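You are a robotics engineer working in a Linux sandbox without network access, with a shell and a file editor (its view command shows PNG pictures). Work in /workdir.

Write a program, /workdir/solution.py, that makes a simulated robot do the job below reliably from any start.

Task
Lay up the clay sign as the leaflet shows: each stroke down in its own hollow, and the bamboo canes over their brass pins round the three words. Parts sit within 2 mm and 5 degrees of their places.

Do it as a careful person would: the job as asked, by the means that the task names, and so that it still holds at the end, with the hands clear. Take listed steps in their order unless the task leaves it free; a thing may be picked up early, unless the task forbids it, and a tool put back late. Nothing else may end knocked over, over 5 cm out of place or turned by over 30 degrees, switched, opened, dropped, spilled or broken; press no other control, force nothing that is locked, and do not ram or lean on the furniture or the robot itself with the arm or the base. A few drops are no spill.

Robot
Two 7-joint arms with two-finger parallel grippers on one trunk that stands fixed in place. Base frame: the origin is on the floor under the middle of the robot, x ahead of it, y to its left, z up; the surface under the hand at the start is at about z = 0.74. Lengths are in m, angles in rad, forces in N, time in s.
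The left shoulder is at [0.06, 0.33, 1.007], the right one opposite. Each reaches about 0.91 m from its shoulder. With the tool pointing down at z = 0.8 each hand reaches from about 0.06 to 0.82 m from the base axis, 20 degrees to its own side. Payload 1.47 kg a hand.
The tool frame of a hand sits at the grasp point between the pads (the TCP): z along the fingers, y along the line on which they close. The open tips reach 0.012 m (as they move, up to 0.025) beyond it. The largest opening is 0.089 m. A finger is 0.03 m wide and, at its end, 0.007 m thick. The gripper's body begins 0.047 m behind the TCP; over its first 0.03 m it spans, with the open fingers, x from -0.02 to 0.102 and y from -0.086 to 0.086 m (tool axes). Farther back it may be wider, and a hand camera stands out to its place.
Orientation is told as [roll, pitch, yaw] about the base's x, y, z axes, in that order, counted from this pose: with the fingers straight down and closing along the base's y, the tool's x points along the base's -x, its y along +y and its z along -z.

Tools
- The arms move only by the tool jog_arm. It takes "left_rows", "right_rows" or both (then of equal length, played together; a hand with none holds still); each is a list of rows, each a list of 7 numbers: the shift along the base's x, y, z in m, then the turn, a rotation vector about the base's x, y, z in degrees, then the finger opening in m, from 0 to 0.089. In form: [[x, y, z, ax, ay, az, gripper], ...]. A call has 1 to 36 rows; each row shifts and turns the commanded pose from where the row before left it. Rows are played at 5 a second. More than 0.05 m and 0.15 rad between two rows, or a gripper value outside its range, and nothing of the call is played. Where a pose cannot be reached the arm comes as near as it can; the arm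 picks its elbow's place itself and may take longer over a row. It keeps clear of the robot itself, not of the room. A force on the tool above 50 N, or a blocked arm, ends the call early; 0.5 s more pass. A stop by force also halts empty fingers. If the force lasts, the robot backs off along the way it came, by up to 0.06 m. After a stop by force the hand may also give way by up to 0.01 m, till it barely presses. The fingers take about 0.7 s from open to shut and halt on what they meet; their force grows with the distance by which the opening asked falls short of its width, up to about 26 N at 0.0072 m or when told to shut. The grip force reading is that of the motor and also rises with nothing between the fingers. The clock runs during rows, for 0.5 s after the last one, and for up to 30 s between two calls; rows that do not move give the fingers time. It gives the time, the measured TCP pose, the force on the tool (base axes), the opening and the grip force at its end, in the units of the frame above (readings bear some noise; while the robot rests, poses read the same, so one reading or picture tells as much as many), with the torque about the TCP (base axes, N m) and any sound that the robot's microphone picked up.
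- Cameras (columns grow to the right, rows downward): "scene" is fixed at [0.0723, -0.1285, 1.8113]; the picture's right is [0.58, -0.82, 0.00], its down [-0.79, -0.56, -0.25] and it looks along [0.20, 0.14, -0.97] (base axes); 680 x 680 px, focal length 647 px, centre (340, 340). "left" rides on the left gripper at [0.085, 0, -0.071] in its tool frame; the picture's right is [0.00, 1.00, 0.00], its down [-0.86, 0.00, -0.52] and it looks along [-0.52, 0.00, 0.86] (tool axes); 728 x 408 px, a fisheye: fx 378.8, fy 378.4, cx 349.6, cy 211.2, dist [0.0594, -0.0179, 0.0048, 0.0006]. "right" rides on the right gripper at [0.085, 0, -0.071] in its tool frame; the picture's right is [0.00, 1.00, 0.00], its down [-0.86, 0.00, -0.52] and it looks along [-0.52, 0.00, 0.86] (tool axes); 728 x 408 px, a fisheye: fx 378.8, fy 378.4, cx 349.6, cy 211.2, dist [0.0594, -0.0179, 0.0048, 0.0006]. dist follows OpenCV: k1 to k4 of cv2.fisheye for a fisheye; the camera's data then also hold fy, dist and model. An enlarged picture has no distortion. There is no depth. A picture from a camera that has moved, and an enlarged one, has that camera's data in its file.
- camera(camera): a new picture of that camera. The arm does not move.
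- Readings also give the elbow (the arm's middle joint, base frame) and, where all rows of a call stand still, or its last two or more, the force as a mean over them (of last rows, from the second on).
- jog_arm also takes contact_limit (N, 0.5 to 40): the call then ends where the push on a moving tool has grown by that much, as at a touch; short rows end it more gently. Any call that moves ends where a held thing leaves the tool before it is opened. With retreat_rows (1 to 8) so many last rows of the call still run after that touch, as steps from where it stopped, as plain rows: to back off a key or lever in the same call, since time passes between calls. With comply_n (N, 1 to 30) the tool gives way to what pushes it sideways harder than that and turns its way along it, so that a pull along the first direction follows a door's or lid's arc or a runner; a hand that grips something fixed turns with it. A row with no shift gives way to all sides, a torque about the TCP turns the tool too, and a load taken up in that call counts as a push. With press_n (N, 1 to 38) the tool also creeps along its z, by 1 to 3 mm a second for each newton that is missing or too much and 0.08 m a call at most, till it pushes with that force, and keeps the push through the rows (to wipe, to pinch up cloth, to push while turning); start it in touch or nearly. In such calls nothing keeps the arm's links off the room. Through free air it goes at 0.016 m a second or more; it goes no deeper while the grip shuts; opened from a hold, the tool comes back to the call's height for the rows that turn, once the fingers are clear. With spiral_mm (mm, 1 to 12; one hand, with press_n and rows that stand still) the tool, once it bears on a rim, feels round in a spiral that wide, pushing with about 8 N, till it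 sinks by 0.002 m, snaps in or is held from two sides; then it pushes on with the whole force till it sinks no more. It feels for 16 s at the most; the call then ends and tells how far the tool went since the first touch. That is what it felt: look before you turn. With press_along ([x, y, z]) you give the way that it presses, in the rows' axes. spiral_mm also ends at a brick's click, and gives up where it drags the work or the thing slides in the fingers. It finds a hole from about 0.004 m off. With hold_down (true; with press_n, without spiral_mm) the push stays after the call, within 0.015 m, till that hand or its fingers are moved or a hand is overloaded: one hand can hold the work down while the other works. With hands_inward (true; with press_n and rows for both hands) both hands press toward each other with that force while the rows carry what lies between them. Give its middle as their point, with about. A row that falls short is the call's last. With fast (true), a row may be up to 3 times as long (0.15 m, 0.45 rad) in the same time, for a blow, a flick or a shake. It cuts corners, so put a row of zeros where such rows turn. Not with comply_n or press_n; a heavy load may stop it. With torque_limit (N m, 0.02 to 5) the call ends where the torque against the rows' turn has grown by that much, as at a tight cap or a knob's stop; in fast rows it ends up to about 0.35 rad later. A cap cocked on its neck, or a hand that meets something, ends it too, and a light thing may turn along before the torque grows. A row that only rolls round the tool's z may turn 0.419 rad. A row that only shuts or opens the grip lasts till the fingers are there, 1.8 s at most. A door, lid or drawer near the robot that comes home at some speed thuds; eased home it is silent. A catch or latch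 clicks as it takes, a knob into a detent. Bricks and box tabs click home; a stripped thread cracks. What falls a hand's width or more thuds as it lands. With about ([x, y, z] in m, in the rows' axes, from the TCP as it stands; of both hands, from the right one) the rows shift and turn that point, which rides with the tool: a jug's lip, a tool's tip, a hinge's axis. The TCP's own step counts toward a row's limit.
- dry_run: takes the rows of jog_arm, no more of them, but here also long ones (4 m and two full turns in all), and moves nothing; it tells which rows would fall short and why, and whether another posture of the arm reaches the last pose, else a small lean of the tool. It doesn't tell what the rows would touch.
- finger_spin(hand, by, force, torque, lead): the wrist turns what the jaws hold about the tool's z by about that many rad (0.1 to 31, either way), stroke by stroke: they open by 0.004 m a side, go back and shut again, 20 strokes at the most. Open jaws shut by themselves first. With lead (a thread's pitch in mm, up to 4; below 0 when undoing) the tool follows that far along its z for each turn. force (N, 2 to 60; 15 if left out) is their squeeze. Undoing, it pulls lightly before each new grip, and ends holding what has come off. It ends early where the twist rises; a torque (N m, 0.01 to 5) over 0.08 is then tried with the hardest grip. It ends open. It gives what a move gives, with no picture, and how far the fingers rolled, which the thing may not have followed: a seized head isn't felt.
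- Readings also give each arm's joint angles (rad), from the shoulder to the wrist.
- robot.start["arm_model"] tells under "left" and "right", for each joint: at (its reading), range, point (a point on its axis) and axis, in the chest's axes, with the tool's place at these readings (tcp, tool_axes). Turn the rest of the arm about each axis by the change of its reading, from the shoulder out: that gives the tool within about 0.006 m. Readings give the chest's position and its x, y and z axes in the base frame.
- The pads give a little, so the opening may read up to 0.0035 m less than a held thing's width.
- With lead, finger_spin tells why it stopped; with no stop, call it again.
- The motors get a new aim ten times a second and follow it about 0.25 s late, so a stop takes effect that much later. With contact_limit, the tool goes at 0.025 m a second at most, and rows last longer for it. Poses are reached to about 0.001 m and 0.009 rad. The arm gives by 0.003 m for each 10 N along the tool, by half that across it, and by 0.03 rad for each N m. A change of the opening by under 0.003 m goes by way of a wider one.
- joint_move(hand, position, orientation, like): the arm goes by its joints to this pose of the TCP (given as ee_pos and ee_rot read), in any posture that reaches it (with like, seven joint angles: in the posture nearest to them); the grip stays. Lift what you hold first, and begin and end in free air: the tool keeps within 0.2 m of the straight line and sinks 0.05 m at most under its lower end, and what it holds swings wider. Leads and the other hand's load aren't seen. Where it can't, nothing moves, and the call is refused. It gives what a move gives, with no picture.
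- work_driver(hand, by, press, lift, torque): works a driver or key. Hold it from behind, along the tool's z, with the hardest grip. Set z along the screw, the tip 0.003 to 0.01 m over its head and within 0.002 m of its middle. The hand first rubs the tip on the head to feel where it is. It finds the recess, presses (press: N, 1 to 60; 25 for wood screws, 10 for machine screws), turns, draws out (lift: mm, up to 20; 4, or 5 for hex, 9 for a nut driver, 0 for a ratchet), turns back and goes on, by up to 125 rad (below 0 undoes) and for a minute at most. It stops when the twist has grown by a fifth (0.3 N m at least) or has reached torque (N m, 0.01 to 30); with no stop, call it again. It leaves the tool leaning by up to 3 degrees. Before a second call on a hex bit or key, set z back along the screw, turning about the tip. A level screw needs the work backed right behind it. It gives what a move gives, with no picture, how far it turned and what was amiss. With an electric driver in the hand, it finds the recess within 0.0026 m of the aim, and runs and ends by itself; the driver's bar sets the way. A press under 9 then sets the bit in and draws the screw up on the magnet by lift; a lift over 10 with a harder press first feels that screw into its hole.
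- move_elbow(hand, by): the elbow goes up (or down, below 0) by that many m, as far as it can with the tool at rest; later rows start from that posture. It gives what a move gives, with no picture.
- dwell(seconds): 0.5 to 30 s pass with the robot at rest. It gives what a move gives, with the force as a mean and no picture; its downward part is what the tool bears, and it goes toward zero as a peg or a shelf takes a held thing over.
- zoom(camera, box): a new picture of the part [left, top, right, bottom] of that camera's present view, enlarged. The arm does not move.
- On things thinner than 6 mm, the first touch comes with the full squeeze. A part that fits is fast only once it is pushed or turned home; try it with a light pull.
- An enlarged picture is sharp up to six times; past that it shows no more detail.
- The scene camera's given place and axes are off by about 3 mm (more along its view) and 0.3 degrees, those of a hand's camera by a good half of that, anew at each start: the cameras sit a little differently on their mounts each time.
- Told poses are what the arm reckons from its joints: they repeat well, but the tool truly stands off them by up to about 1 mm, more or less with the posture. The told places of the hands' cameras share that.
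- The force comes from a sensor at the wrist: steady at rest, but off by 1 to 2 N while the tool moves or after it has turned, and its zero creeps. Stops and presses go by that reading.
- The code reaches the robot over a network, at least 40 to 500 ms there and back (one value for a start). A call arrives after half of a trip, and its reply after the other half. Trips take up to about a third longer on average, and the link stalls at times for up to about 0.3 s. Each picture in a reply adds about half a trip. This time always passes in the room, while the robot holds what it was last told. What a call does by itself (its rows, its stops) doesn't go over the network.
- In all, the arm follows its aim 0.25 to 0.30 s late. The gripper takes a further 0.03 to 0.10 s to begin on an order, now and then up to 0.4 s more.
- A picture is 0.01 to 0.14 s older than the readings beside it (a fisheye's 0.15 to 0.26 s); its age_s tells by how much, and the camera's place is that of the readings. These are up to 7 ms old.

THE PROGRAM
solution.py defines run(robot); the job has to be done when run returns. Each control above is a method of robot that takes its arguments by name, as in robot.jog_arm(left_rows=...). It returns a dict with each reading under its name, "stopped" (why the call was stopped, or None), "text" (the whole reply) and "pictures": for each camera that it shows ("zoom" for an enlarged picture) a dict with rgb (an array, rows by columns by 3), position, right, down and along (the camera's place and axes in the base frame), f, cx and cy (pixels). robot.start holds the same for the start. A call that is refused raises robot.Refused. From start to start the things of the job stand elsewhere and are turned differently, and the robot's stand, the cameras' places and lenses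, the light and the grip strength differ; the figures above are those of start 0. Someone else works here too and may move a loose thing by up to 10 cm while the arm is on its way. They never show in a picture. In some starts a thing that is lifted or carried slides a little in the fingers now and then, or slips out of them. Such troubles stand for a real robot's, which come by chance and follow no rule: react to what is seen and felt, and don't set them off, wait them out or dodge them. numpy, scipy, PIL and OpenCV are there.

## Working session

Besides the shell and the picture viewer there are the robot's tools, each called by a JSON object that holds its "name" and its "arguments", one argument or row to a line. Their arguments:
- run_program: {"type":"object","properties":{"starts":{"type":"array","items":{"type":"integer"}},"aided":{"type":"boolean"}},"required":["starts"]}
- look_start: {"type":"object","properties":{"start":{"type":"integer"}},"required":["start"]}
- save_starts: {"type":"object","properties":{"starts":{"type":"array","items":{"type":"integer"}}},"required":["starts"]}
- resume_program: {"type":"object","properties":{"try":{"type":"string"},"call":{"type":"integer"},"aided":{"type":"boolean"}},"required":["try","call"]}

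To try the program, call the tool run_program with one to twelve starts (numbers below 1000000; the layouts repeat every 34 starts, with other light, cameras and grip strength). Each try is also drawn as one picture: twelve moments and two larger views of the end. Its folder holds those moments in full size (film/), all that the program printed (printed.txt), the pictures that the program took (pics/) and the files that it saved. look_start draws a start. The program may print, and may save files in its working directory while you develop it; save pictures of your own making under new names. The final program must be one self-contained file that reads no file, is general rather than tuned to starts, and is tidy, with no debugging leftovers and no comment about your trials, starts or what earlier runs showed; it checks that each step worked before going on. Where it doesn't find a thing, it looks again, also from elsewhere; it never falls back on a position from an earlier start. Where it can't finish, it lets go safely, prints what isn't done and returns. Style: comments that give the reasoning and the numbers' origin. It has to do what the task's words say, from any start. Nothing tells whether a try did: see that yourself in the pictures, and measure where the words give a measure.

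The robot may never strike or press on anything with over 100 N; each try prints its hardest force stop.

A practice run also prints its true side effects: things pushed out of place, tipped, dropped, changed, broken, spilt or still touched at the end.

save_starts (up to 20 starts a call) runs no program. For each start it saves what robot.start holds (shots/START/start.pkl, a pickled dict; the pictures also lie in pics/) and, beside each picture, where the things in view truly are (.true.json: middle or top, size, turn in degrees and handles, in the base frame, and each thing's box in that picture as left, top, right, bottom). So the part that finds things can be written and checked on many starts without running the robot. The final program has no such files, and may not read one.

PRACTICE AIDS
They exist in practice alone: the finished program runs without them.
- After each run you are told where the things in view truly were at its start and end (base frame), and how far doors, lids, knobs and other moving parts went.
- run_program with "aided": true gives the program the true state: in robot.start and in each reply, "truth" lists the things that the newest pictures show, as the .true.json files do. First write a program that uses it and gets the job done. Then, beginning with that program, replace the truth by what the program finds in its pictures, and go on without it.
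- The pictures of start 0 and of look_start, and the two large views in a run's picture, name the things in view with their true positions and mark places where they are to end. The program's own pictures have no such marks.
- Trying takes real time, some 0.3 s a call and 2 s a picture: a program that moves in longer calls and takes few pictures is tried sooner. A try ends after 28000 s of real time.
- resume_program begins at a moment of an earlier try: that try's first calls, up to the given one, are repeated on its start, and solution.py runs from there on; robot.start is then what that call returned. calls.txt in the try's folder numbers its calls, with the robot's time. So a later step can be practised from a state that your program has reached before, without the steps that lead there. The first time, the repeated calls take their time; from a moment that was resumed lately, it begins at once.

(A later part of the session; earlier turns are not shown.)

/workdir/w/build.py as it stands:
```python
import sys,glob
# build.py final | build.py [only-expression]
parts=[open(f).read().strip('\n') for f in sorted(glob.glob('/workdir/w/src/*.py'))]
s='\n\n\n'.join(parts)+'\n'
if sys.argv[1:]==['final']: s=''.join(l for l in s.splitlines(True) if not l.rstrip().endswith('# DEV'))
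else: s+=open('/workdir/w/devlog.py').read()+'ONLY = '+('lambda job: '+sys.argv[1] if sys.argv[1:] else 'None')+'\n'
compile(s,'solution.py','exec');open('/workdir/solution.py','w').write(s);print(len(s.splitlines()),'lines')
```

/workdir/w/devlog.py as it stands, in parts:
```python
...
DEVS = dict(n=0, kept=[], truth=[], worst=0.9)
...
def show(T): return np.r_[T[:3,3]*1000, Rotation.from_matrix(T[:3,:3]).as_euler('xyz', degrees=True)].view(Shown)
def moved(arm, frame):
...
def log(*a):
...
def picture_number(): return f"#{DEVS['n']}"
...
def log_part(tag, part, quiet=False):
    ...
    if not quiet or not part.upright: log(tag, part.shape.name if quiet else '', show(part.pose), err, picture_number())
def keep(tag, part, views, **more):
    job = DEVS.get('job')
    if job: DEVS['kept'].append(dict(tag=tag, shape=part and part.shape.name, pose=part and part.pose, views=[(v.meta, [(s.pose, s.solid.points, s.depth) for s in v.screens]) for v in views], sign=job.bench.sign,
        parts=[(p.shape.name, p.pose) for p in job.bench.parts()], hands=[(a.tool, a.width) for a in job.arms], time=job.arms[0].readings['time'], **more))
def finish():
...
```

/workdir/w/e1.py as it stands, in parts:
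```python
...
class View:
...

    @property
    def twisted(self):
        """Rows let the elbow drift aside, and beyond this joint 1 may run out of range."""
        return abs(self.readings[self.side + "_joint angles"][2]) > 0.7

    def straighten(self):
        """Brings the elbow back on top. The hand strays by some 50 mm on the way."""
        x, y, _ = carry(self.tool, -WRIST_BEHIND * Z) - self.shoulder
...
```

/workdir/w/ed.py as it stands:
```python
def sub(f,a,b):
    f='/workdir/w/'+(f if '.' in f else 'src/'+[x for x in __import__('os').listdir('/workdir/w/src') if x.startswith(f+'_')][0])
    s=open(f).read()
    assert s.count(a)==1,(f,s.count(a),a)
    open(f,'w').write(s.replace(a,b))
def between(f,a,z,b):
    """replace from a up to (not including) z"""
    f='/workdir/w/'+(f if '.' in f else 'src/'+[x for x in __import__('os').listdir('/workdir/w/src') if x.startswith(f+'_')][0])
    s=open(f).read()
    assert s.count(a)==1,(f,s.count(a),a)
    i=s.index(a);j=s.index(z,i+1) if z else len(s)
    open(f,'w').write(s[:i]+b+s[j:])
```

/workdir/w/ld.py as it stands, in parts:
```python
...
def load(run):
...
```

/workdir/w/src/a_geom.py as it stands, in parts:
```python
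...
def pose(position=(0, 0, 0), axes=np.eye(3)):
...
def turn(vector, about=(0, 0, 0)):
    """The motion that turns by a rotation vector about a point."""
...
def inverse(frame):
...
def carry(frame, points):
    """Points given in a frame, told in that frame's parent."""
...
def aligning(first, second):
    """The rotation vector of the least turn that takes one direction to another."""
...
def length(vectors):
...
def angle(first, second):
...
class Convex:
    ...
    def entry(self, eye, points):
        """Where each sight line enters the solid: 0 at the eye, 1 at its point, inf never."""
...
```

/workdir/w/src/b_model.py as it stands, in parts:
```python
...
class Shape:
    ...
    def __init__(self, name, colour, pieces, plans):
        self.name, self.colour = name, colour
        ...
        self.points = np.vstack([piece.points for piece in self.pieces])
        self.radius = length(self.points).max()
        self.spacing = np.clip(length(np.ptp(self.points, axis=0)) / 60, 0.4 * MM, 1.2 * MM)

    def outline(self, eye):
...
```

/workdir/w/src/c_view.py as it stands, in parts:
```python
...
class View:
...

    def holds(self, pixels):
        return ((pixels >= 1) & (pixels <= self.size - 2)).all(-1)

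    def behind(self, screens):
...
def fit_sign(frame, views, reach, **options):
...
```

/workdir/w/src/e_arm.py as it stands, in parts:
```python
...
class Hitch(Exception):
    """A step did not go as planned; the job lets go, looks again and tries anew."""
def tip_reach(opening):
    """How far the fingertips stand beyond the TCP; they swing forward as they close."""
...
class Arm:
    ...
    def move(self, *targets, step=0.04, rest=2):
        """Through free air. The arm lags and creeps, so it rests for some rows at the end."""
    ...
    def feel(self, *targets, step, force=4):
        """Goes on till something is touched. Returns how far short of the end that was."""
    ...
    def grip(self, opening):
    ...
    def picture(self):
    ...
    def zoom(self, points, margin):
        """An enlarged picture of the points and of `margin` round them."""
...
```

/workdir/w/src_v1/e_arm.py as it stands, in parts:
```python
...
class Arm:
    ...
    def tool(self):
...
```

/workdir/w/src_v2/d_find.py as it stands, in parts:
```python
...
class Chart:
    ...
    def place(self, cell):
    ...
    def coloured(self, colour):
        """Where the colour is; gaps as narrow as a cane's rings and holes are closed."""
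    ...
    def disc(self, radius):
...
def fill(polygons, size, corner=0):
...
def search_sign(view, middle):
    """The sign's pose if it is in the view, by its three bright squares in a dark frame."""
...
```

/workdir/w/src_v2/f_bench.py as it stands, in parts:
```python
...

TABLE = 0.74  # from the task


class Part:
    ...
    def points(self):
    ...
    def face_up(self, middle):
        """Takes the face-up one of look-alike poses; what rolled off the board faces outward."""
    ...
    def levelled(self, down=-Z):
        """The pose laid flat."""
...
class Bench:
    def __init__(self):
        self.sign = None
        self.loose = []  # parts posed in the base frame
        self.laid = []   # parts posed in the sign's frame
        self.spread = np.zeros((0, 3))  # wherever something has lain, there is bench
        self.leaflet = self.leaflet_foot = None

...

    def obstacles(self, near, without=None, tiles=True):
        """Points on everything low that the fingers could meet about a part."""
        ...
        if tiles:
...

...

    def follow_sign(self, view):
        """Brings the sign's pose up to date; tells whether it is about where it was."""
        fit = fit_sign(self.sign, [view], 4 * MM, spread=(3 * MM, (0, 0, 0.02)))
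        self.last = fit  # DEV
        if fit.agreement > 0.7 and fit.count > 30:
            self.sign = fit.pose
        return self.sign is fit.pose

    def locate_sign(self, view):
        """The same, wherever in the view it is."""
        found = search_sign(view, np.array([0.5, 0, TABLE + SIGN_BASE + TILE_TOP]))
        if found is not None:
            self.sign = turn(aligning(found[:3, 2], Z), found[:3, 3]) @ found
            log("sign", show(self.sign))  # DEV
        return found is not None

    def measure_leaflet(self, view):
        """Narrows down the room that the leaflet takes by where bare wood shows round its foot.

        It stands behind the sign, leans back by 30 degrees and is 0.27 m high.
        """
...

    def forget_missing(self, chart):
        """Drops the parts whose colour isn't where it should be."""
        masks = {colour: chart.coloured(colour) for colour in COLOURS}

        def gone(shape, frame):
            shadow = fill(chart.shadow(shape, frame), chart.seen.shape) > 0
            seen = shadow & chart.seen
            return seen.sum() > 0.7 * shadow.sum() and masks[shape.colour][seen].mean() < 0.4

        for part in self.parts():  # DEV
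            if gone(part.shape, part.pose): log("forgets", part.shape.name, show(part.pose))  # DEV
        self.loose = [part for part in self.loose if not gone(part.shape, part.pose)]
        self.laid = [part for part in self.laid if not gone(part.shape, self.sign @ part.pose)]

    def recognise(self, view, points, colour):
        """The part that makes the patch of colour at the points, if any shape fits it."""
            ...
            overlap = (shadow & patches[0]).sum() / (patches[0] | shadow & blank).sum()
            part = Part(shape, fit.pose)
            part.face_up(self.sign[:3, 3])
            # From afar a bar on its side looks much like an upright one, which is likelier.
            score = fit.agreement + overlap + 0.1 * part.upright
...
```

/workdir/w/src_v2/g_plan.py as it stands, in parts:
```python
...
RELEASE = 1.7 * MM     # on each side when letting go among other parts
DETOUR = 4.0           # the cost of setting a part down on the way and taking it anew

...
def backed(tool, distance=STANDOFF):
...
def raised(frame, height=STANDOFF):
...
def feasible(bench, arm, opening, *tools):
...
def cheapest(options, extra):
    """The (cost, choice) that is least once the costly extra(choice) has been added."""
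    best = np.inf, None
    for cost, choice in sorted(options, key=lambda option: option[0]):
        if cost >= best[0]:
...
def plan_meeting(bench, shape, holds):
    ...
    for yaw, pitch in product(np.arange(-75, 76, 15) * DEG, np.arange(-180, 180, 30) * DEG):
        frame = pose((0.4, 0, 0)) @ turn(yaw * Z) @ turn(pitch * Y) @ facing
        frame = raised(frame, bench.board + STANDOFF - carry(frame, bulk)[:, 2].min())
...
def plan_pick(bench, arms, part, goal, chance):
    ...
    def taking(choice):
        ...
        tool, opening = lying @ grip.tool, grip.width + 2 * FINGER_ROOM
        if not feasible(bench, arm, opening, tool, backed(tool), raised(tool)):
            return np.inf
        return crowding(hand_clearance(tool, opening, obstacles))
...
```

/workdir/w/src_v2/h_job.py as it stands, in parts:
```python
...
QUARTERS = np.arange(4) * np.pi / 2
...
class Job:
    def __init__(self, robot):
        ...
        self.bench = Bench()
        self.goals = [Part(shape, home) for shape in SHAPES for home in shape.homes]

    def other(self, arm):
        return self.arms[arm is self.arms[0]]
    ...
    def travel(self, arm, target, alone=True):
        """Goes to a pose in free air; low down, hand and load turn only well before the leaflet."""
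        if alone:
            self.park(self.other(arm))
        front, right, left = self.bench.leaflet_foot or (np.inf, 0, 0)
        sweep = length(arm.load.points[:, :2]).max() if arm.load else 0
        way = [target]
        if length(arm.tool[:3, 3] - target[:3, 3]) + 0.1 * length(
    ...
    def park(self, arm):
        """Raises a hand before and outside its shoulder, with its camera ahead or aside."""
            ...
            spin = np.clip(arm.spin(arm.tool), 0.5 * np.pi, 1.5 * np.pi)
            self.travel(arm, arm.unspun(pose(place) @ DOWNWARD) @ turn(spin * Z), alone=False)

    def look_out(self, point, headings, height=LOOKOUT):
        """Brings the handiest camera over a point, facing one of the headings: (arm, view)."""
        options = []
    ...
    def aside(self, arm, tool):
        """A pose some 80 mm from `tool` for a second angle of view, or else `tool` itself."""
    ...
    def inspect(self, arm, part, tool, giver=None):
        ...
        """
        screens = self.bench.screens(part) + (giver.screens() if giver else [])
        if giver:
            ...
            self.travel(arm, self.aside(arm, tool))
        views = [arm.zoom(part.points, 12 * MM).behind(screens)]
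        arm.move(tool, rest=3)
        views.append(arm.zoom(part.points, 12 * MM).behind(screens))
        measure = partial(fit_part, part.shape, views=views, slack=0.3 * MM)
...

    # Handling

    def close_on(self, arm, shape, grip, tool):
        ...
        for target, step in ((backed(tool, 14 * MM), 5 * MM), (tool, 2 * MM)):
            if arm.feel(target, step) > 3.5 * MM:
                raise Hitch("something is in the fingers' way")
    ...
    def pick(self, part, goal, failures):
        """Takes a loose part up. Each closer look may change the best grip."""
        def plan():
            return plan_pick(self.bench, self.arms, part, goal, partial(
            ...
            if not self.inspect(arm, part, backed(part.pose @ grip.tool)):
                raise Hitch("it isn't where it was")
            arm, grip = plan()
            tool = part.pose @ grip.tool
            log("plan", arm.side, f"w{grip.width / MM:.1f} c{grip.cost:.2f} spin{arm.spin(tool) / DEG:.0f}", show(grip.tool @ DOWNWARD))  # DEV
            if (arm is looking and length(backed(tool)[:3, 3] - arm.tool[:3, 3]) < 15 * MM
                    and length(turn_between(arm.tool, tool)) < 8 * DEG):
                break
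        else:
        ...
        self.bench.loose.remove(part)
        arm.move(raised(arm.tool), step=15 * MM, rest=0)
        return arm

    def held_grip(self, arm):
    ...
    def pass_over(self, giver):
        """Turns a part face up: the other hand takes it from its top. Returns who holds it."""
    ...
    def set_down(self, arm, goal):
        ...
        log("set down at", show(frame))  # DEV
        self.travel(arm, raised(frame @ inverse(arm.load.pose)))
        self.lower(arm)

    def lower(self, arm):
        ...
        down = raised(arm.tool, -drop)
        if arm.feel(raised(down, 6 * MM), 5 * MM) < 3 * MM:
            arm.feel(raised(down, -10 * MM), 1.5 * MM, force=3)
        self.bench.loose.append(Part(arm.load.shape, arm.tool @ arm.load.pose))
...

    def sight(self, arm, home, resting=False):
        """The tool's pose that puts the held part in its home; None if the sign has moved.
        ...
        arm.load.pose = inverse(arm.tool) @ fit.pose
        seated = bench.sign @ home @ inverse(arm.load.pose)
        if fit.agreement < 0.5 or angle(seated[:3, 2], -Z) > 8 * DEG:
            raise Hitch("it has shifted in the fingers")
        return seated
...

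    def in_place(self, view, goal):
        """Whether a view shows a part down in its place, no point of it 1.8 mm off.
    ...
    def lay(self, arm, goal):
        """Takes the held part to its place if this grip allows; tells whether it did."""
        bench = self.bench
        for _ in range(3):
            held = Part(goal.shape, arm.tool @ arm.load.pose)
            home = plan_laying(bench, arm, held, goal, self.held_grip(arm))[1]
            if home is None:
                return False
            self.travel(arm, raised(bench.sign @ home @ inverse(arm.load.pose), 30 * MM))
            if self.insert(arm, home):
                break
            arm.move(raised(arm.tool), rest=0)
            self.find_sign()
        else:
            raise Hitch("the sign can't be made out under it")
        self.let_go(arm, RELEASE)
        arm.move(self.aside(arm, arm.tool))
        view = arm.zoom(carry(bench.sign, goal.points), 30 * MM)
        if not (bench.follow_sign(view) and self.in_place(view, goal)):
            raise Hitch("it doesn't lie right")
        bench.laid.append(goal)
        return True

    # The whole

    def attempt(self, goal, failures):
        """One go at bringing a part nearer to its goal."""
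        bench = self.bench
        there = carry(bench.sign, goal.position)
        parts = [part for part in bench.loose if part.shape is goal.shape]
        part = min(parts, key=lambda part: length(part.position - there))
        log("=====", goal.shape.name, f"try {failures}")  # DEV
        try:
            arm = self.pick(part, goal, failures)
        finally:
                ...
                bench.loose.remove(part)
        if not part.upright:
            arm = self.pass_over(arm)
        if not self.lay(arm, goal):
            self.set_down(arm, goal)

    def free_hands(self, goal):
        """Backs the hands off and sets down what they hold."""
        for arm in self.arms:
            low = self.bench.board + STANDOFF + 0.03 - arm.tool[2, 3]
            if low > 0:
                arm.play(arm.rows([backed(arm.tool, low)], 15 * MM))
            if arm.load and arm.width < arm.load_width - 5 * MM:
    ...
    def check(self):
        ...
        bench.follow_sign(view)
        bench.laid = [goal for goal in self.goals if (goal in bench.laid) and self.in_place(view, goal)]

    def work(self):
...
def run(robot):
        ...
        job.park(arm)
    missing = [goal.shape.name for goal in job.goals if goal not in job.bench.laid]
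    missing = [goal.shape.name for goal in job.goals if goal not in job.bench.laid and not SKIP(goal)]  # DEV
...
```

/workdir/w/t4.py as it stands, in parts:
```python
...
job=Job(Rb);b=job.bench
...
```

```bash
cd /workdir/w; cat > e2.py <<'E'
from ed import *
# bench
sub('f','''TABLE = 0.74  # from the task
''','''TABLE = 0.74  # from the task
BOARD_THICK = 6 * MM  # the work board; parts lie on it, beside it and across its edge
''')
sub('f','''        self.laid = []   # parts posed in the sign's frame
''','''        self.goals = [Part(shape, home) for shape in SHAPES for home in shape.homes]
        self.laid = []   # those of the goals, posed in the sign's frame, that are reached
''')
sub('f','''    def obstacles(self''','''    def accept(self, part):
        """Counts a loose part as laid if no point of it is 2 mm from its place."""
        local = inverse(self.sign) @ part.pose
        for goal, twin in product(self.goals, part.shape.twins):
            if goal.shape is part.shape and goal not in self.laid and length(
                    Part(part.shape, local @ twin).points - goal.points).max() < 2 * MM:
                self.laid.append(goal)
                return True
        return False

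    def obstacles(self''')
between('f','    def follow_sign','    def measure_leaflet','''    def follow_sign(self, view):
        """Brings the sign's pose up to date; tells whether it is about where it was."""
        height = 1 * MM if view.eye[2] < TABLE + 0.25 else 0  # far views misjudge it
        fit = fit_sign(self.sign, [view], 4 * MM, spread=((3 * MM, 3 * MM, height), (0, 0, 0.02)))
        self.last = fit  # DEV
        if fit.agreement > 0.7 and fit.count > 20:
            self.sign = fit.pose
        return self.sign is fit.pose

    def locate_sign(self, view):
        """The same, wherever in the view it is."""
        level = TABLE + BOARD_THICK + SIGN_BASE if self.sign is None else self.sign[2, 3]
        found = search_sign(view, np.array([0.5, 0, level + TILE_TOP]))
        if found is not None:
            flat = turn(aligning(found[:3, 2], Z), found[:3, 3]) @ found
            self.sign = flat if self.sign is None else view.nearer(flat, level - flat[2, 3])
            log("sign", show(self.sign))  # DEV
        return found is not None

''')
between('f','    def forget_missing','    def recognise','''    def forget_missing(self, chart):
        """Drops the loose parts whose colour isn't about where it should be."""
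        near = {colour: cv2.dilate(np.uint8(chart.coloured(colour)), chart.disc(4 * MM))
                for colour in COLOURS}
        for part in list(self.loose):
            shadow = fill(chart.shadow(part.shape, part.pose), chart.seen.shape) > 0
            seen = shadow & chart.seen
            if seen.sum() > 0.7 * shadow.sum() and near[part.shape.colour][seen].mean() < 0.5:
                log("forgets", part.shape.name, show(part.pose))  # DEV
                self.loose.remove(part)

''')
sub('f','''            part = Part(shape, fit.pose)
            part.face_up(self.sign[:3, 3])
''','''            # One view tells the distance badly, but the part must rest on something.
            foot = carry(fit.pose, shape.points)[:, 2].min() - self.board
            rest = np.clip(foot, -BOARD_THICK, self.on_sign(middle) * (SIGN_BASE + PART_HEIGHT))
            part = Part(shape, view.nearer(fit.pose, rest - foot))
            part.face_up(self.sign[:3, 3])
''')
sub('c','''    def holds(self''','''    def nearer(self, frame, rise):
        """A pose shifted along the line of sight till it is so much higher."""
        sight = self.eye - frame[:3, 3]
        return pose(sight * rise / sight[2]) @ frame

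    def holds(self''')
sub('f','''    @property
    def upright(self):
''','''    @property
    def tilt(self):
        return angle(self.pose[:3, :3] @ self.rest(), -Z)

    @property
    def upright(self):
''')
# plan
sub('g','''        frame = pose((0.4, 0, 0)) @ turn''','''        frame = pose(ahead_of_robot * X) @ turn''')
sub('g','''    best = np.inf, None
    for yaw, pitch in''','''    ahead_of_robot = max(bench.sign[0, 3] - 0.16, 0.36)  # over the board, in case it slips
    best = np.inf, None
    for yaw, pitch in''')
sub('g','''        if not feasible(bench, arm, opening, tool, backed(tool), raised(tool)):
''','''        if angle(tool[:3, 2], -Z) > STEEPEST or not feasible(bench, arm, opening, tool,
                                                             backed(tool), raised(tool)):
''')
sub('g','''DETOUR = 4.0 ''','''STEEPEST = 50 * DEG    # no part rests tilted by more, and the hand would meet the bench
DETOUR = 4.0 ''')
# job
sub('h','''        self.goals = [Part(shape, home) for shape in SHAPES for home in shape.homes]
''','')
sub('h','''        if alone:
            self.park(self.other(arm))
''','''        if alone:
            self.park(self.other(arm))
            if arm.twisted and not arm.load:
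                self.park(arm)
''')
sub('h','''@ turn(spin * Z), alone=False)
''','''@ turn(spin * Z), alone=False)
            if arm.twisted:
                arm.straighten()
''')
between('h','''        screens = self.bench.screens(part) + (giver''','    # Handling','''        bench = self.bench
        screens = bench.screens(part) + (giver.screens() if giver else [])
        on_sign = bench.on_sign(part.position) and not giver
        margin = (40 if on_sign else 12) * MM
        if giver:
            arm.move(self.aside(arm, tool))
        else:
            self.travel(arm, self.aside(arm, tool))
        views = [arm.zoom(part.points, margin).behind(screens)]
        arm.move(tool, rest=3)
        views.append(arm.zoom(part.points, margin).behind(screens))
        measure = partial(fit_part, part.shape, views=views, slack=0.3 * MM)
        rolled = [part.pose @ turn(roll * part.shape.chord) for roll in QUARTERS[1:]]
        rolled = [frame for frame in rolled if Part(part.shape, frame).tilt < STEEPEST]
        fit = min((measure(frame, reach=8 * MM, spread=(0.01, 0.1))
                   for frame in [part.pose] + ([] if giver else rolled)), key=lambda fit: fit.misfit)
        free = fit  # DEV
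        if not giver:  # unless the pictures speak against it, it lies flat
            flat = measure(Part(part.shape, fit.pose).levelled(), reach=1.5 * MM,
                           spread=(0.01, (0, 0, 0.1)))
            fit = flat if flat.misfit < fit.misfit + 1 else fit
        was = part.position  # DEV
        part.pose = fit.pose
        if not giver:
            part.face_up(bench.sign[:3, 3])
        if on_sign:
            bench.follow_sign(arm.zoom(part.points, margin))
        log_part(f"inspect {fit.agreement:.2f} free {free.misfit:.1f}/{Part(part.shape, free.pose).tilt / DEG:.1f} flat {0 if giver else flat.misfit:.1f} by {length(was - part.position) / MM:.0f}", part)  # DEV
        keep("inspect", part, views)  # DEV
        return fit.agreement > 0.65

''')
sub('h','''        on_sign = bench.on_sign(part.position) and not giver
        margin = (40 if on_sign else 12) * MM
''','')
sub('h','''        views = [arm.zoom(part.points, margin)''','''        views = [arm.zoom(part.points, 12 * MM)''')
sub('h','''        views.append(arm.zoom(part.points, margin)''','''        views.append(arm.zoom(part.points, 12 * MM)''')
sub('h','''        if on_sign:
            bench.follow_sign(arm.zoom(part.points, margin))
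''','')
sub('h','arm.feel(target, step) >','arm.feel(target, step=step) >')
sub('h','''        """Takes a loose part up. Each closer look may change the best grip."""
''','''        """Takes a loose part up and returns the arm, or None if it is in its place after all.

        Each closer look may change the best grip.
        """
''')
sub('h','''                raise Hitch("it isn't where it was")
''','''                raise Hitch("it isn't where it was")
            if (self.bench.on_sign(part.position)
                    and self.bench.follow_sign(arm.zoom(part.points, 40 * MM))
                    and self.bench.accept(part)):
                log("accepted")  # DEV
                return None
''')
sub('h','''        arm.move(raised(arm.tool), step=15 * MM, rest=0)
        return arm''','''        arm.move(raised(arm.tool, STANDOFF + part.shape.droop), step=15 * MM, rest=0)
        return arm''')
sub('b','''        self.radius = length(self.points).max()
''','''        self.radius = length(self.points).max()
        self.droop = self.radius * 5 * DEG  # allowed for in case it swivels in the fingers
''')
sub('h','''        self.travel(arm, raised(frame @ inverse(arm.load.pose)))
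''','''        self.travel(arm, raised(frame @ inverse(arm.load.pose), STANDOFF + arm.load.shape.droop))
''')
sub('h','6 * MM), 5 * MM)','6 * MM), step=5 * MM)')
sub('h','-10 * MM), 1.5 * MM,','-10 * MM), step=1.5 * MM,')
between('h','    def sight(self','    def in_place','''    def sight(self, arm):
        """Measures the sign and the held part; tells whether the sign is where it was.

        Both are in one picture, so the errors of the arm and of the camera's
        mount cancel. In the fingers' shadow edges are vague, and one picture
        tells little about distance, so only a clear slide is believed.
        """
        self.held_grip(arm)
        shape, bench = arm.load.shape, self.bench
        view = arm.zoom(carry(arm.tool, [(15 * MM, 0, tip_reach(0))]),
                        np.clip(shape.radius + 30 * MM, 60 * MM, 100 * MM))
        if not bench.follow_sign(view):
            log("no sign", bench.last.agreement, bench.last.count, picture_number()); keep("sight", None, [view])  # DEV
            return False
        held = Part(shape, arm.tool @ arm.load.pose)
        measure = partial(fit_part, shape, views=[view.behind(bench.screens(held))],
                          axes=arm.tool[:3, :3], blur=0.15 * MM)
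        still = measure(held.pose, reach=1.5 * MM, spread=((1 * MM, 0.3 * MM, 0), (0, 0, 0.02)))
        slid = min((measure(pose(ahead * MM * arm.tool[:3, 0]) @ held.pose, reach=3 * MM,
                            spread=((2 * MM, 0.3 * MM, 1 * MM), (0, 0.05, 0.02)))
                    for ahead in (0, 3, -3, 6, -6)), key=lambda fit: fit.misfit)
        fit = slid if slid.misfit < 0.5 * still.misfit - 1 else still
        log(f"sight s{bench.last.agreement:.2f}/{bench.last.count} p{fit.agreement:.2f}/{fit.count} {still.misfit:.1f} {slid.misfit:.1f}{' SLID' if fit is slid else ''} moved", moved(arm, fit.pose), true_slide(arm), picture_number())  # DEV
        keep("sight", Part(shape, fit.pose), [view.behind(bench.screens(held))], prior=held.pose)  # DEV
        if fit.agreement > 0.5:
            arm.load.pose = inverse(arm.tool) @ fit.pose
        return True

    def tap(self, arm, home, ahead):
        """Lowers the held part to its home, aiming so far ahead; tells whether it went in."""
        shape = arm.load.shape
        seated = self.bench.sign @ home @ inverse(arm.load.pose) @ pose(ahead * X)
        if angle(seated[:3, 2], -Z) > 8 * DEG:
            raise Hitch("it has swivelled in the fingers")
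        # Each move ends some 0.4 mm off; the last one makes up for that before the entry.
        arm.move(raised(seated, shape.entry + 12 * MM), raised(seated, shape.entry + 7 * MM),
                 step=8 * MM, rest=1)
        short = arm.feel(raised(seated, shape.entry + 3 * MM), raised(seated, -2 * MM),
                         step=1.5 * MM, force=6) - 2 * MM
        log(f"tap {ahead / MM:.1f} short {short / MM:.1f}", show(inverse(seated) @ arm.tool))  # DEV
        if short < 2.5 * MM:
            return True
        # It rests on the rim or pins, or 2 mm into their rounding: that tells how low it hangs.
        lower = short - np.clip(short, shape.entry - 2 * MM, shape.entry + 0.3 * MM)
        arm.load.pose = pose(np.clip(lower, 0, 5 * MM) * Z) @ arm.load.pose
        return False

    def insert(self, arm, home):
        """Gets the held part into its hollow or onto its pins; False if the sign has moved.

        Play and rounded edges take up 1.5 mm. The pads centre the part, so after a miss
        it is sought along them, and without rubbing, which would drag the sign.
        """
        gripped = arm.load.pose
        for ahead in (0, 0, None, 1.5 * MM, -1.5 * MM):
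            if not self.sight(arm):
                return False
            if ahead is None:  # in case the pictures mislead
                ahead, arm.load.pose = 0, gripped
            hover = arm.tool
            if self.tap(arm, home, ahead):
                return True
            arm.move(raised(arm.tool, hover[2, 3] - arm.tool[2, 3]), step=10 * MM)
        raise Hitch("it doesn't go in")

''')
sub('h','''            self.travel(arm, raised(bench.sign @ home @ inverse(arm.load.pose), 30 * MM))
''','''            seated = bench.sign @ home @ inverse(arm.load.pose)
            self.travel(arm, raised(seated, 30 * MM + goal.shape.droop))
''')
sub('h','''            raise Hitch("it doesn't lie right")
''','''            bench.doubt(goal)
            raise Hitch("it doesn't seem to lie right")
''')
sub('f','''    def obstacles(self''','''    def doubt(self, goal):
        """Counts the part in a place as loose again, which earns it a closer look."""
        self.laid = [part for part in self.laid if part is not goal]
        self.loose.append(Part(goal.shape, self.sign @ goal.pose))

    def obstacles(self''')
sub('h','''        if not part.upright:
            arm = self.pass_over(arm)
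        if not self.lay(arm, goal):
''','''        if arm and not part.upright:
            arm = self.pass_over(arm)
        if arm and not self.lay(arm, goal):
''')
sub('h','''        bench.laid = [goal for goal in self.goals if (goal in bench.laid) and self.in_place(view, goal)]
''','''        for goal in bench.laid:
            if not self.in_place(view, goal):
                bench.doubt(goal)
''')
sub('h','''        for arm in self.arms:
            view = arm.picture()
''','''        for arm in self.arms:
            arm.straighten()
            view = arm.picture()
''')
s=open('src/h_job.py').read().replace('self.goals','self.bench.goals').replace('job.goals','job.bench.goals');open('src/h_job.py','w').write(s)
sub('devlog.py','def keep(tag','''def true_offset(part):
    lo, hi = part.shape.points.min(0), part.shape.points.max(0); c = carry(part.pose, (lo + hi) / 2)
    T = [t for t in DEVS['truth'] if part.shape.colour in t['name']]
    if T:
        t = min(T, key=lambda t: length(t['centre'] - c))
        if length(t['centre'] - c) < 0.03: return t, t['centre'] - c
    return None, None
def true_slide(arm):
    t, e = true_offset(Part(arm.load.shape, arm.tool @ arm.load.pose))
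    return f"true {(e @ arm.tool[:3, :3] / MM).view(Shown)} tilt {t['tilt']}" if t else ''
def keep(tag''')
sub('devlog.py',"time=job.arms[0].readings['time'], **more","time=job.arms[0].readings['time'], truth=DEVS['truth'], **more")
E
python e2.py && python build.py; cat t4.py
```

```text
1884 lines
from core import *
import time
d=pickle.load(open('../shots/15/start.pkl','rb'))
class Rb: start=d
job=Job(Rb);b=job.bench
v=View(d['pictures']['left'],wood=(1.03,1,.7));v.screens=job.arms[0].screens()
b.sign=search_sign(v,np.array([0.5,0,0.753]));b.follow_sign(v);DEVS['job']=job;b.measure_leaflet(v)
for g in job.goals:
    p=Part(g.shape,pose((0.33,0.1,0.753))@turn(np.pi/2*Z));b.loose=[p];t=time.time()
    arm,grip=plan_pick(b,job.arms,p,g,lambda:0);c,home=plan_laying(b,arm,p,g,grip)
    room=hand_clearance(b.sign@home@grip.tool,grip.width+3*MM,b.obstacles(Part(g.shape,b.sign@g.pose),p,False))
    G=grips(g.shape,-Z,g.shape.bare)
    print(g.shape.name,arm.side,f'w{grip.width/MM:.1f} cost {grip.cost:.2f} (best {G[0].cost:.2f} of {len(G)}) lay {c:.2f} room {room/MM:.1f}',show(grip.tool@DOWNWARD),f'{time.time()-t:.2f}s')
    b.laid.append(g)
b.laid=[]
for g in job.goals[:12]+job.goals[-1:]:
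  for rest in g.shape.rests[1:3]:
    p=Part(g.shape,pose((0.33,0.1,0.753))@turn(np.pi/2*Z)@turn(aligning(rest,-Z)));b.loose=[p];t=time.time()
    arm,grip=plan_pick(b,job.arms,p,g,lambda:0);t=time.time()-t;c,o,f=plan_passing(b,arm,job.other(arm),g.shape,grip)
    print(g.shape.name,rest,arm.side,f'w{grip.width/MM:.1f} cost {grip.cost:.2f} pass {c:.2f}',o and f'w{o.width/MM:.1f} {o.cost:.2f} {show(f)}',f'{t:.1f}s')
```

{"name": "run_program", "arguments": {
  "starts": [15,24,27,4,19,7],
  "aided": true
}}

```text
start 15: the program ran to its end; ended at 718 s after 402 calls; force stops 0; side effects: none; picture: runs/011_start15/film.png
truly, at the start (base frame, m): three-square sign middle [0.475, 0.11, 0.756], turned -90.0 degrees; long straight green stroke middle [0.405, 0.42, 0.753], turned 170.0 degrees; angled green stroke middle [0.347, 0.364, 0.753], turned 105.0 degrees; short straight green stroke middle [0.473, 0.404, 0.753], turned 88.0 degrees; hooked blue stroke middle [0.391, -0.228, 0.754], turned -19.0 degrees; angled blue stroke middle [0.279, 0.487, 0.753], turned -141.0 degrees; short blue stroke middle [0.242, -0.105, 0.754], turned -79.0 degrees; curved blue stroke middle [0.614, 0.391, 0.747], turned 52.0 degrees; drop red stroke middle [0.273, -0.18, 0.754], turned -143.0 degrees; short red stroke middle [0.249, 0.355, 0.753], turned -143.0 degrees; long curved red stroke middle [0.459, -0.231, 0.754], turned 178.0 degrees; curved red stroke middle [0.423, -0.131, 0.754], turned 57.0 degrees; short bamboo cane middle [0.36, 0.255, 0.753], turned -90.0 degrees; short bamboo cane middle [0.36, 0.11, 0.753], turned -90.0 degrees; short bamboo cane middle [0.36, -0.035, 0.754], turned -90.0 degrees; short bamboo cane middle [0.264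, -0.287, 0.754], turned -139.0 degrees
truly, at the end (base frame, m): three-square sign middle [0.477, 0.11, 0.756], turned -90.0 degrees; long straight green stroke middle [0.487, 0.236, 0.76], turned -90.0 degrees; angled green stroke middle [0.465, 0.243, 0.76], turned -90.0 degrees; short straight green stroke middle [0.465, 0.201, 0.76], turned 90.0 degrees; hooked blue stroke middle [0.476, 0.115, 0.76], turned -90.0 degrees; angled blue stroke middle [0.475, 0.136, 0.76], turned -90.0 degrees; short blue stroke middle [0.499, 0.084, 0.76], turned -90.0 degrees; curved blue stroke middle [0.462, 0.081, 0.76], turned -90.0 degrees; drop red stroke middle [0.487, 0.013, 0.76], turned -90.0 degrees; short red stroke middle [0.496, -0.047, 0.76], turned -90.0 degrees; long curved red stroke middle [0.479, 0.002, 0.76], turned -90.0 degrees; curved red stroke middle [0.454, -0.042, 0.76], turned -90.0 degrees; short bamboo cane middle [0.477, 0.299, 0.76], turned 0.0 degrees; short bamboo cane middle [0.477, 0.172, 0.76], turned 0.0 degrees; short bamboo cane middle [0.477, 0.047, 0.76], turned 0.0 degrees; short bamboo cane middle [0.477, -0.079, 0.76], turned -180.0 degrees
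short blue stroke: it doesn't go in; looking again
long cane: it doesn't go in; looking again
real 1142 cpu 56 pictures 115
The sign is laid up.

start 24: the program crashed; ended at 1015 s after 419 calls; force stops 0; side effects: none; picture: runs/011_start24/film.png
truly, at the start (base frame, m): three-square sign middle [0.525, 0.21, 0.756], turned -90.0 degrees; long straight green stroke middle [0.383, 0.553, 0.753], turned 90.0 degrees; angled green stroke middle [0.554, 0.507, 0.753], turned -108.0 degrees; short straight green stroke middle [0.722, 0.458, 0.747], turned -49.0 degrees; hooked blue stroke middle [0.464, -0.086, 0.753], turned 87.0 degrees; angled blue stroke middle [0.299, 0.557, 0.753], turned -170.0 degrees; short blue stroke middle [0.418, -0.2, 0.75], turned -96.0 degrees; curved blue stroke middle [0.463, 0.578, 0.753], turned -137.0 degrees; drop red stroke middle [0.47, -0.205, 0.747], turned 0.0 degrees; short red stroke middle [0.399, 0.625, 0.745], turned 0.0 degrees; long curved red stroke middle [0.58, -0.069, 0.753], turned -125.0 degrees; curved red stroke middle [0.344, -0.211, 0.747], turned 176.0 degrees; short bamboo cane middle [0.276, 0.388, 0.751], turned -100.0 degrees; short bamboo cane middle [0.41, 0.21, 0.753], turned -90.0 degrees; short bamboo cane middle [0.404, -0.025, 0.753], turned 13.0 degrees; short bamboo cane middle [0.264, -0.09, 0.746], turned -98.0 degrees
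truly, at the end (base frame, m): three-square sign middle [0.525, 0.209, 0.756], turned -90.0 degrees; long straight green stroke middle [0.535, 0.336, 0.76], turned 90.0 degrees; angled green stroke middle [0.513, 0.343, 0.76], turned -90.0 degrees; short straight green stroke middle [0.722, 0.458, 0.747], turned -49.0 degrees; hooked blue stroke middle [0.525, 0.214, 0.76], turned -90.0 degrees; angled blue stroke middle [0.524, 0.235, 0.76], turned -90.0 degrees; short blue stroke middle [0.547, 0.183, 0.76], turned -90.0 degrees; curved blue stroke middle [0.511, 0.181, 0.76], turned -90.0 degrees; drop red stroke middle [0.535, 0.113, 0.761], turned -90.0 degrees; short red stroke middle [0.544, 0.053, 0.761], turned -90.0 degrees; long curved red stroke middle [0.527, 0.102, 0.761], turned -90.0 degrees; curved red stroke middle [0.502, 0.058, 0.761], turned -90.0 degrees; short bamboo cane middle [0.261, 0.391, 0.746], turned -97.0 degrees; short bamboo cane middle [0.526, 0.399, 0.76], turned 180.0 degrees; short bamboo cane middle [0.403, -0.024, 0.754], turned 13.0 degrees; short bamboo cane middle [0.264, -0.09, 0.746], turned -98.0 degrees
short green stroke: neither hand can reach it; looking again
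short green stroke: neither hand can reach it; looking again
short green stroke: neither hand can reach it; looking again
short green stroke: neither hand can reach it; looking again
short green stroke: neither hand can reach it; looking again
short green stroke: neither hand can reach it; looking again
short green stroke: neither hand can reach it; looking again
short green stroke: neither hand can reach it; looking again
short red stroke: the right arm fell short; looking again
short red stroke: the fingers missed it; looking again
short red stroke: the fingers missed it; looking again
short red stroke: stopped in row 3 (left hand): the arm was blocked (arm near the robot's body); the commanded pose is now the mea
short cane: the left arm fell short; looking again
short cane: the left arm fell short; looking again
real 1342 cpu 219 pictures 140
Traceback (most recent call last):
  File "solution.py", line 1753, in bring
    self.attempt(goal, failures)
    ~~~~~~~~~~~~^^^^^^^^^^^^^^^^
  File "solution.py", line 1722, in attempt
    arm = self.pick(part, goal, failures)
  File "solution.py", line 1532, in pick
    if not self.inspect(arm, part, backed(part.pose @ grip.tool)):
           ~~~~~~~~~~~~^^^^^^^^^^^^^^^^^^^^^^^^^^^^^^^^^^^^^^^^^^
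  File "solution.py", line 1482, in inspect
    arm.move(tool, rest=3)
    ~~~~~~~~^^^^^^^^^^^^^^
  File "solution.py", line 858, in move
    raise Hitch(stopped or f"the {self.side} arm fell short")
<run_path>.Hitch: the left arm fell short

During handling of the above exception, another exception occurred:

Traceback (most recent call last):
  File "solution.py", line 1801, in run
    job.work()
    ~~~~~~~~^^
  File "solution.py", line 1789, in work
    self.bring(goal)
    ~~~~~~~~~~^^^^^^
  File "solution.py", line 1755, in bring
    print(f"{goal.shape.name}: {hitch}; looking again")
    ~~~~~^^^^^^^^^^^^^^^^^^^^^^^^^^^^^^^^^^^^^^^^^^^^^^
  File "solution.py", line 1839, in pr
    if DEVS['hitches'] == 14: raise RuntimeError('too many hitches')
                              ^^^^^^^^^^^^^^^^^^^^^^^^^^^^^^^^^^^^^^
RuntimeError: too many hitches

start 27: the program ran to its end; ended at 724 s after 388 calls; force stops 0; side effects: none; picture: runs/011_start27/film.png
truly, at the start (base frame, m): three-square sign middle [0.675, 0.11, 0.756], turned -90.0 degrees; long straight green stroke middle [0.769, 0.502, 0.753], turned 174.0 degrees; angled green stroke middle [0.555, 0.394, 0.753], turned -5.0 degrees; short straight green stroke middle [0.633, 0.476, 0.753], turned -62.0 degrees; hooked blue stroke middle [0.56, -0.166, 0.753], turned -94.0 degrees; angled blue stroke middle [0.67, 0.359, 0.753], turned -46.0 degrees; short blue stroke middle [0.52, -0.234, 0.753], turned 174.0 degrees; curved blue stroke middle [0.717, 0.509, 0.753], turned -4.0 degrees; drop red stroke middle [0.541, -0.283, 0.753], turned 24.0 degrees; short red stroke middle [0.466, 0.416, 0.753], turned -156.0 degrees; long curved red stroke middle [0.626, -0.245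, 0.753], turned 89.0 degrees; curved red stroke middle [0.654, -0.179, 0.753], turned -121.0 degrees; short bamboo cane middle [0.439, 0.322, 0.753], turned 92.0 degrees; short bamboo cane middle [0.56, 0.11, 0.753], turned -90.0 degrees; short bamboo cane middle [0.56, -0.035, 0.753], turned -90.0 degrees; short bamboo cane middle [0.457, -0.205, 0.753], turned -90.0 degrees
truly, at the end (base frame, m): three-square sign middle [0.676, 0.11, 0.756], turned -90.0 degrees; long straight green stroke middle [0.686, 0.236, 0.76], turned 90.0 degrees; angled green stroke middle [0.664, 0.243, 0.76], turned -90.0 degrees; short straight green stroke middle [0.664, 0.201, 0.76], turned -90.0 degrees; hooked blue stroke middle [0.675, 0.114, 0.76], turned -90.0 degrees; angled blue stroke middle [0.674, 0.135, 0.76], turned -91.0 degrees; short blue stroke middle [0.698, 0.083, 0.76], turned -89.0 degrees; curved blue stroke middle [0.662, 0.081, 0.76], turned -90.0 degrees; drop red stroke middle [0.686, 0.013, 0.761], turned -89.0 degrees; short red stroke middle [0.696, -0.046, 0.761], turned -90.0 degrees; long curved red stroke middle [0.678, 0.001, 0.761], turned -90.0 degrees; curved red stroke middle [0.653, -0.041, 0.761], turned -90.0 degrees; short bamboo cane middle [0.676, -0.079, 0.761], turned -180.0 degrees; short bamboo cane middle [0.675, 0.299, 0.76], turned -180.0 degrees; short bamboo cane middle [0.676, 0.173, 0.76], turned 0.0 degrees; short bamboo cane middle [0.676, 0.047, 0.761], turned 0.0 degrees
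long cane: it doesn't seem to lie right; looking again
real 1032 cpu 52 pictures 109
The sign is laid up.

start 4: the program ran to its end; ended at 809 s after 406 calls; force stops 0; side effects: none; picture: runs/011_start4/film.png
truly, at the start (base frame, m): three-square sign middle [0.575, 0.11, 0.756], turned -90.0 degrees; long straight green stroke middle [0.379, 0.437, 0.753], turned 82.0 degrees; angled green stroke middle [0.481, 0.368, 0.753], turned 162.0 degrees; short straight green stroke middle [0.457, 0.259, 0.753], turned 153.0 degrees; hooked blue stroke middle [0.516, -0.215, 0.754], turned 170.0 degrees; angled blue stroke middle [0.383, 0.506, 0.753], turned 162.0 degrees; short blue stroke middle [0.582, -0.26, 0.754], turned -162.0 degrees; curved blue stroke middle [0.638, 0.424, 0.753], turned 131.0 degrees; drop red stroke middle [0.376, -0.258, 0.754], turned -56.0 degrees; short red stroke middle [0.49, 0.498, 0.753], turned -79.0 degrees; long curved red stroke middle [0.63, -0.169, 0.754], turned -125.0 degrees; curved red stroke middle [0.49, -0.323, 0.747], turned 83.0 degrees; short bamboo cane middle [0.316, 0.146, 0.746], turned -91.0 degrees; short bamboo cane middle [0.46, 0.11, 0.753], turned -90.0 degrees; short bamboo cane middle [0.317, -0.021, 0.746], turned -92.0 degrees; short bamboo cane middle [0.343, -0.156, 0.754], turned -113.0 degrees
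truly, at the end (base frame, m): three-square sign middle [0.575, 0.109, 0.756], turned -90.0 degrees; long straight green stroke middle [0.585, 0.235, 0.76], turned 90.0 degrees; angled green stroke middle [0.564, 0.243, 0.76], turned -90.0 degrees; short straight green stroke middle [0.563, 0.201, 0.76], turned 90.0 degrees; hooked blue stroke middle [0.575, 0.114, 0.76], turned -90.0 degrees; angled blue stroke middle [0.573, 0.135, 0.76], turned -90.0 degrees; short blue stroke middle [0.597, 0.084, 0.76], turned -90.0 degrees; curved blue stroke middle [0.561, 0.081, 0.76], turned -91.0 degrees; drop red stroke middle [0.585, 0.013, 0.76], turned -90.0 degrees; short red stroke middle [0.594, -0.047, 0.76], turned -89.0 degrees; long curved red stroke middle [0.577, 0.001, 0.76], turned -90.0 degrees; curved red stroke middle [0.552, -0.042, 0.76], turned -90.0 degrees; short bamboo cane middle [0.575, 0.173, 0.76], turned 0.0 degrees; short bamboo cane middle [0.575, 0.299, 0.76], turned 0.0 degrees; short bamboo cane middle [0.575, 0.047, 0.76], turned 0.0 degrees; short bamboo cane middle [0.575, -0.079, 0.76], turned 180.0 degrees
short cane: it has moved in the fingers; looking again
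real 1241 cpu 105 pictures 113
The sign is laid up.

start 19: the program ran to its end; ended at 747 s after 365 calls; force stops 0; side effects: none; picture: runs/011_start19/film.png
truly, at the start (base frame, m): three-square sign middle [0.475, 0.11, 0.756], turned -90.0 degrees; long straight green stroke middle [0.551, 0.5, 0.753], turned -102.0 degrees; angled green stroke middle [0.628, 0.416, 0.747], turned 35.0 degrees; short straight green stroke middle [0.478, 0.399, 0.753], turned -93.0 degrees; hooked blue stroke middle [0.459, -0.272, 0.754], turned -20.0 degrees; angled blue stroke middle [0.264, 0.467, 0.753], turned 82.0 degrees; short blue stroke middle [0.301, -0.123, 0.754], turned 160.0 degrees; curved blue stroke middle [0.412, 0.491, 0.753], turned -80.0 degrees; drop red stroke middle [0.236, -0.277, 0.754], turned 174.0 degrees; short red stroke middle [0.416, 0.371, 0.753], turned 161.0 degrees; long curved red stroke middle [0.53, -0.169, 0.754], turned -124.0 degrees; curved red stroke middle [0.356, 0.019, 0.753], turned 100.0 degrees; short bamboo cane middle [0.36, 0.255, 0.753], turned -90.0 degrees; short bamboo cane middle [0.36, 0.11, 0.753], turned -90.0 degrees; short bamboo cane middle [0.356, -0.128, 0.754], turned -88.0 degrees; short bamboo cane middle [0.294, -0.208, 0.754], turned -90.0 degrees
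truly, at the end (base frame, m): three-square sign middle [0.479, 0.11, 0.756], turned -90.0 degrees; long straight green stroke middle [0.488, 0.237, 0.76], turned -90.0 degrees; angled green stroke middle [0.466, 0.244, 0.76], turned -90.0 degrees; short straight green stroke middle [0.466, 0.201, 0.76], turned -89.0 degrees; hooked blue stroke middle [0.478, 0.116, 0.76], turned -90.0 degrees; angled blue stroke middle [0.477, 0.136, 0.76], turned -90.0 degrees; short blue stroke middle [0.501, 0.085, 0.76], turned -90.0 degrees; curved blue stroke middle [0.465, 0.082, 0.76], turned -90.0 degrees; drop red stroke middle [0.49, 0.014, 0.76], turned -89.0 degrees; short red stroke middle [0.499, -0.046, 0.76], turned -90.0 degrees; long curved red stroke middle [0.481, 0.003, 0.76], turned -89.0 degrees; curved red stroke middle [0.457, -0.041, 0.76], turned -90.0 degrees; short bamboo cane middle [0.477, 0.3, 0.76], turned 1.0 degrees; short bamboo cane middle [0.478, 0.173, 0.76], turned 0.0 degrees; short bamboo cane middle [0.48, 0.048, 0.76], turned 0.0 degrees; short bamboo cane middle [0.479, -0.079, 0.76], turned -180.0 degrees
real 1099 cpu 63 pictures 116
The sign is laid up.

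start 7: the program ran to its end; ended at 717 s after 396 calls; force stops 0; side effects: none; picture: runs/011_start7/film.png
truly, at the start (base frame, m): three-square sign middle [0.475, 0.11, 0.756], turned -90.0 degrees; long straight green stroke middle [0.463, 0.464, 0.753], turned 92.0 degrees; angled green stroke middle [0.395, 0.374, 0.753], turned -104.0 degrees; short straight green stroke middle [0.53, 0.363, 0.753], turned -114.0 degrees; hooked blue stroke middle [0.439, -0.308, 0.747], turned 85.0 degrees; angled blue stroke middle [0.559, 0.474, 0.753], turned 86.0 degrees; short blue stroke middle [0.476, -0.239, 0.754], turned 82.0 degrees; curved blue stroke middle [0.267, 0.452, 0.753], turned 103.0 degrees; drop red stroke middle [0.365, -0.067, 0.753], turned -84.0 degrees; short red stroke middle [0.463, 0.415, 0.753], turned 167.0 degrees; long curved red stroke middle [0.53, -0.169, 0.754], turned -124.0 degrees; curved red stroke middle [0.353, -0.319, 0.747], turned -144.0 degrees; short bamboo cane middle [0.36, 0.255, 0.753], turned -90.0 degrees; short bamboo cane middle [0.36, 0.11, 0.753], turned -90.0 degrees; short bamboo cane middle [0.349, -0.131, 0.753], turned -15.0 degrees; short bamboo cane middle [0.272, -0.247, 0.754], turned 49.0 degrees
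truly, at the end (base frame, m): three-square sign middle [0.476, 0.11, 0.756], turned -90.0 degrees; long straight green stroke middle [0.486, 0.237, 0.76], turned 90.0 degrees; angled green stroke middle [0.464, 0.244, 0.76], turned -90.0 degrees; short straight green stroke middle [0.464, 0.202, 0.76], turned 90.0 degrees; hooked blue stroke middle [0.475, 0.115, 0.76], turned -90.0 degrees; angled blue stroke middle [0.474, 0.136, 0.76], turned -89.0 degrees; short blue stroke middle [0.498, 0.084, 0.76], turned -90.0 degrees; curved blue stroke middle [0.462, 0.082, 0.76], turned -90.0 degrees; drop red stroke middle [0.487, 0.014, 0.76], turned -90.0 degrees; short red stroke middle [0.496, -0.046, 0.76], turned -90.0 degrees; long curved red stroke middle [0.478, 0.003, 0.76], turned -90.0 degrees; curved red stroke middle [0.454, -0.041, 0.76], turned -89.0 degrees; short bamboo cane middle [0.476, 0.3, 0.76], turned 0.0 degrees; short bamboo cane middle [0.477, 0.174, 0.76], turned 0.0 degrees; short bamboo cane middle [0.477, 0.047, 0.76], turned 0.0 degrees; short bamboo cane middle [0.477, -0.078, 0.761], turned 0.0 degrees
long cane: it doesn't seem to lie right; looking again
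long cane: no steady view of it; looking again
long cane: it doesn't seem to lie right; looking again
real 1107 cpu 78 pictures 134
The sign is laid up.
```

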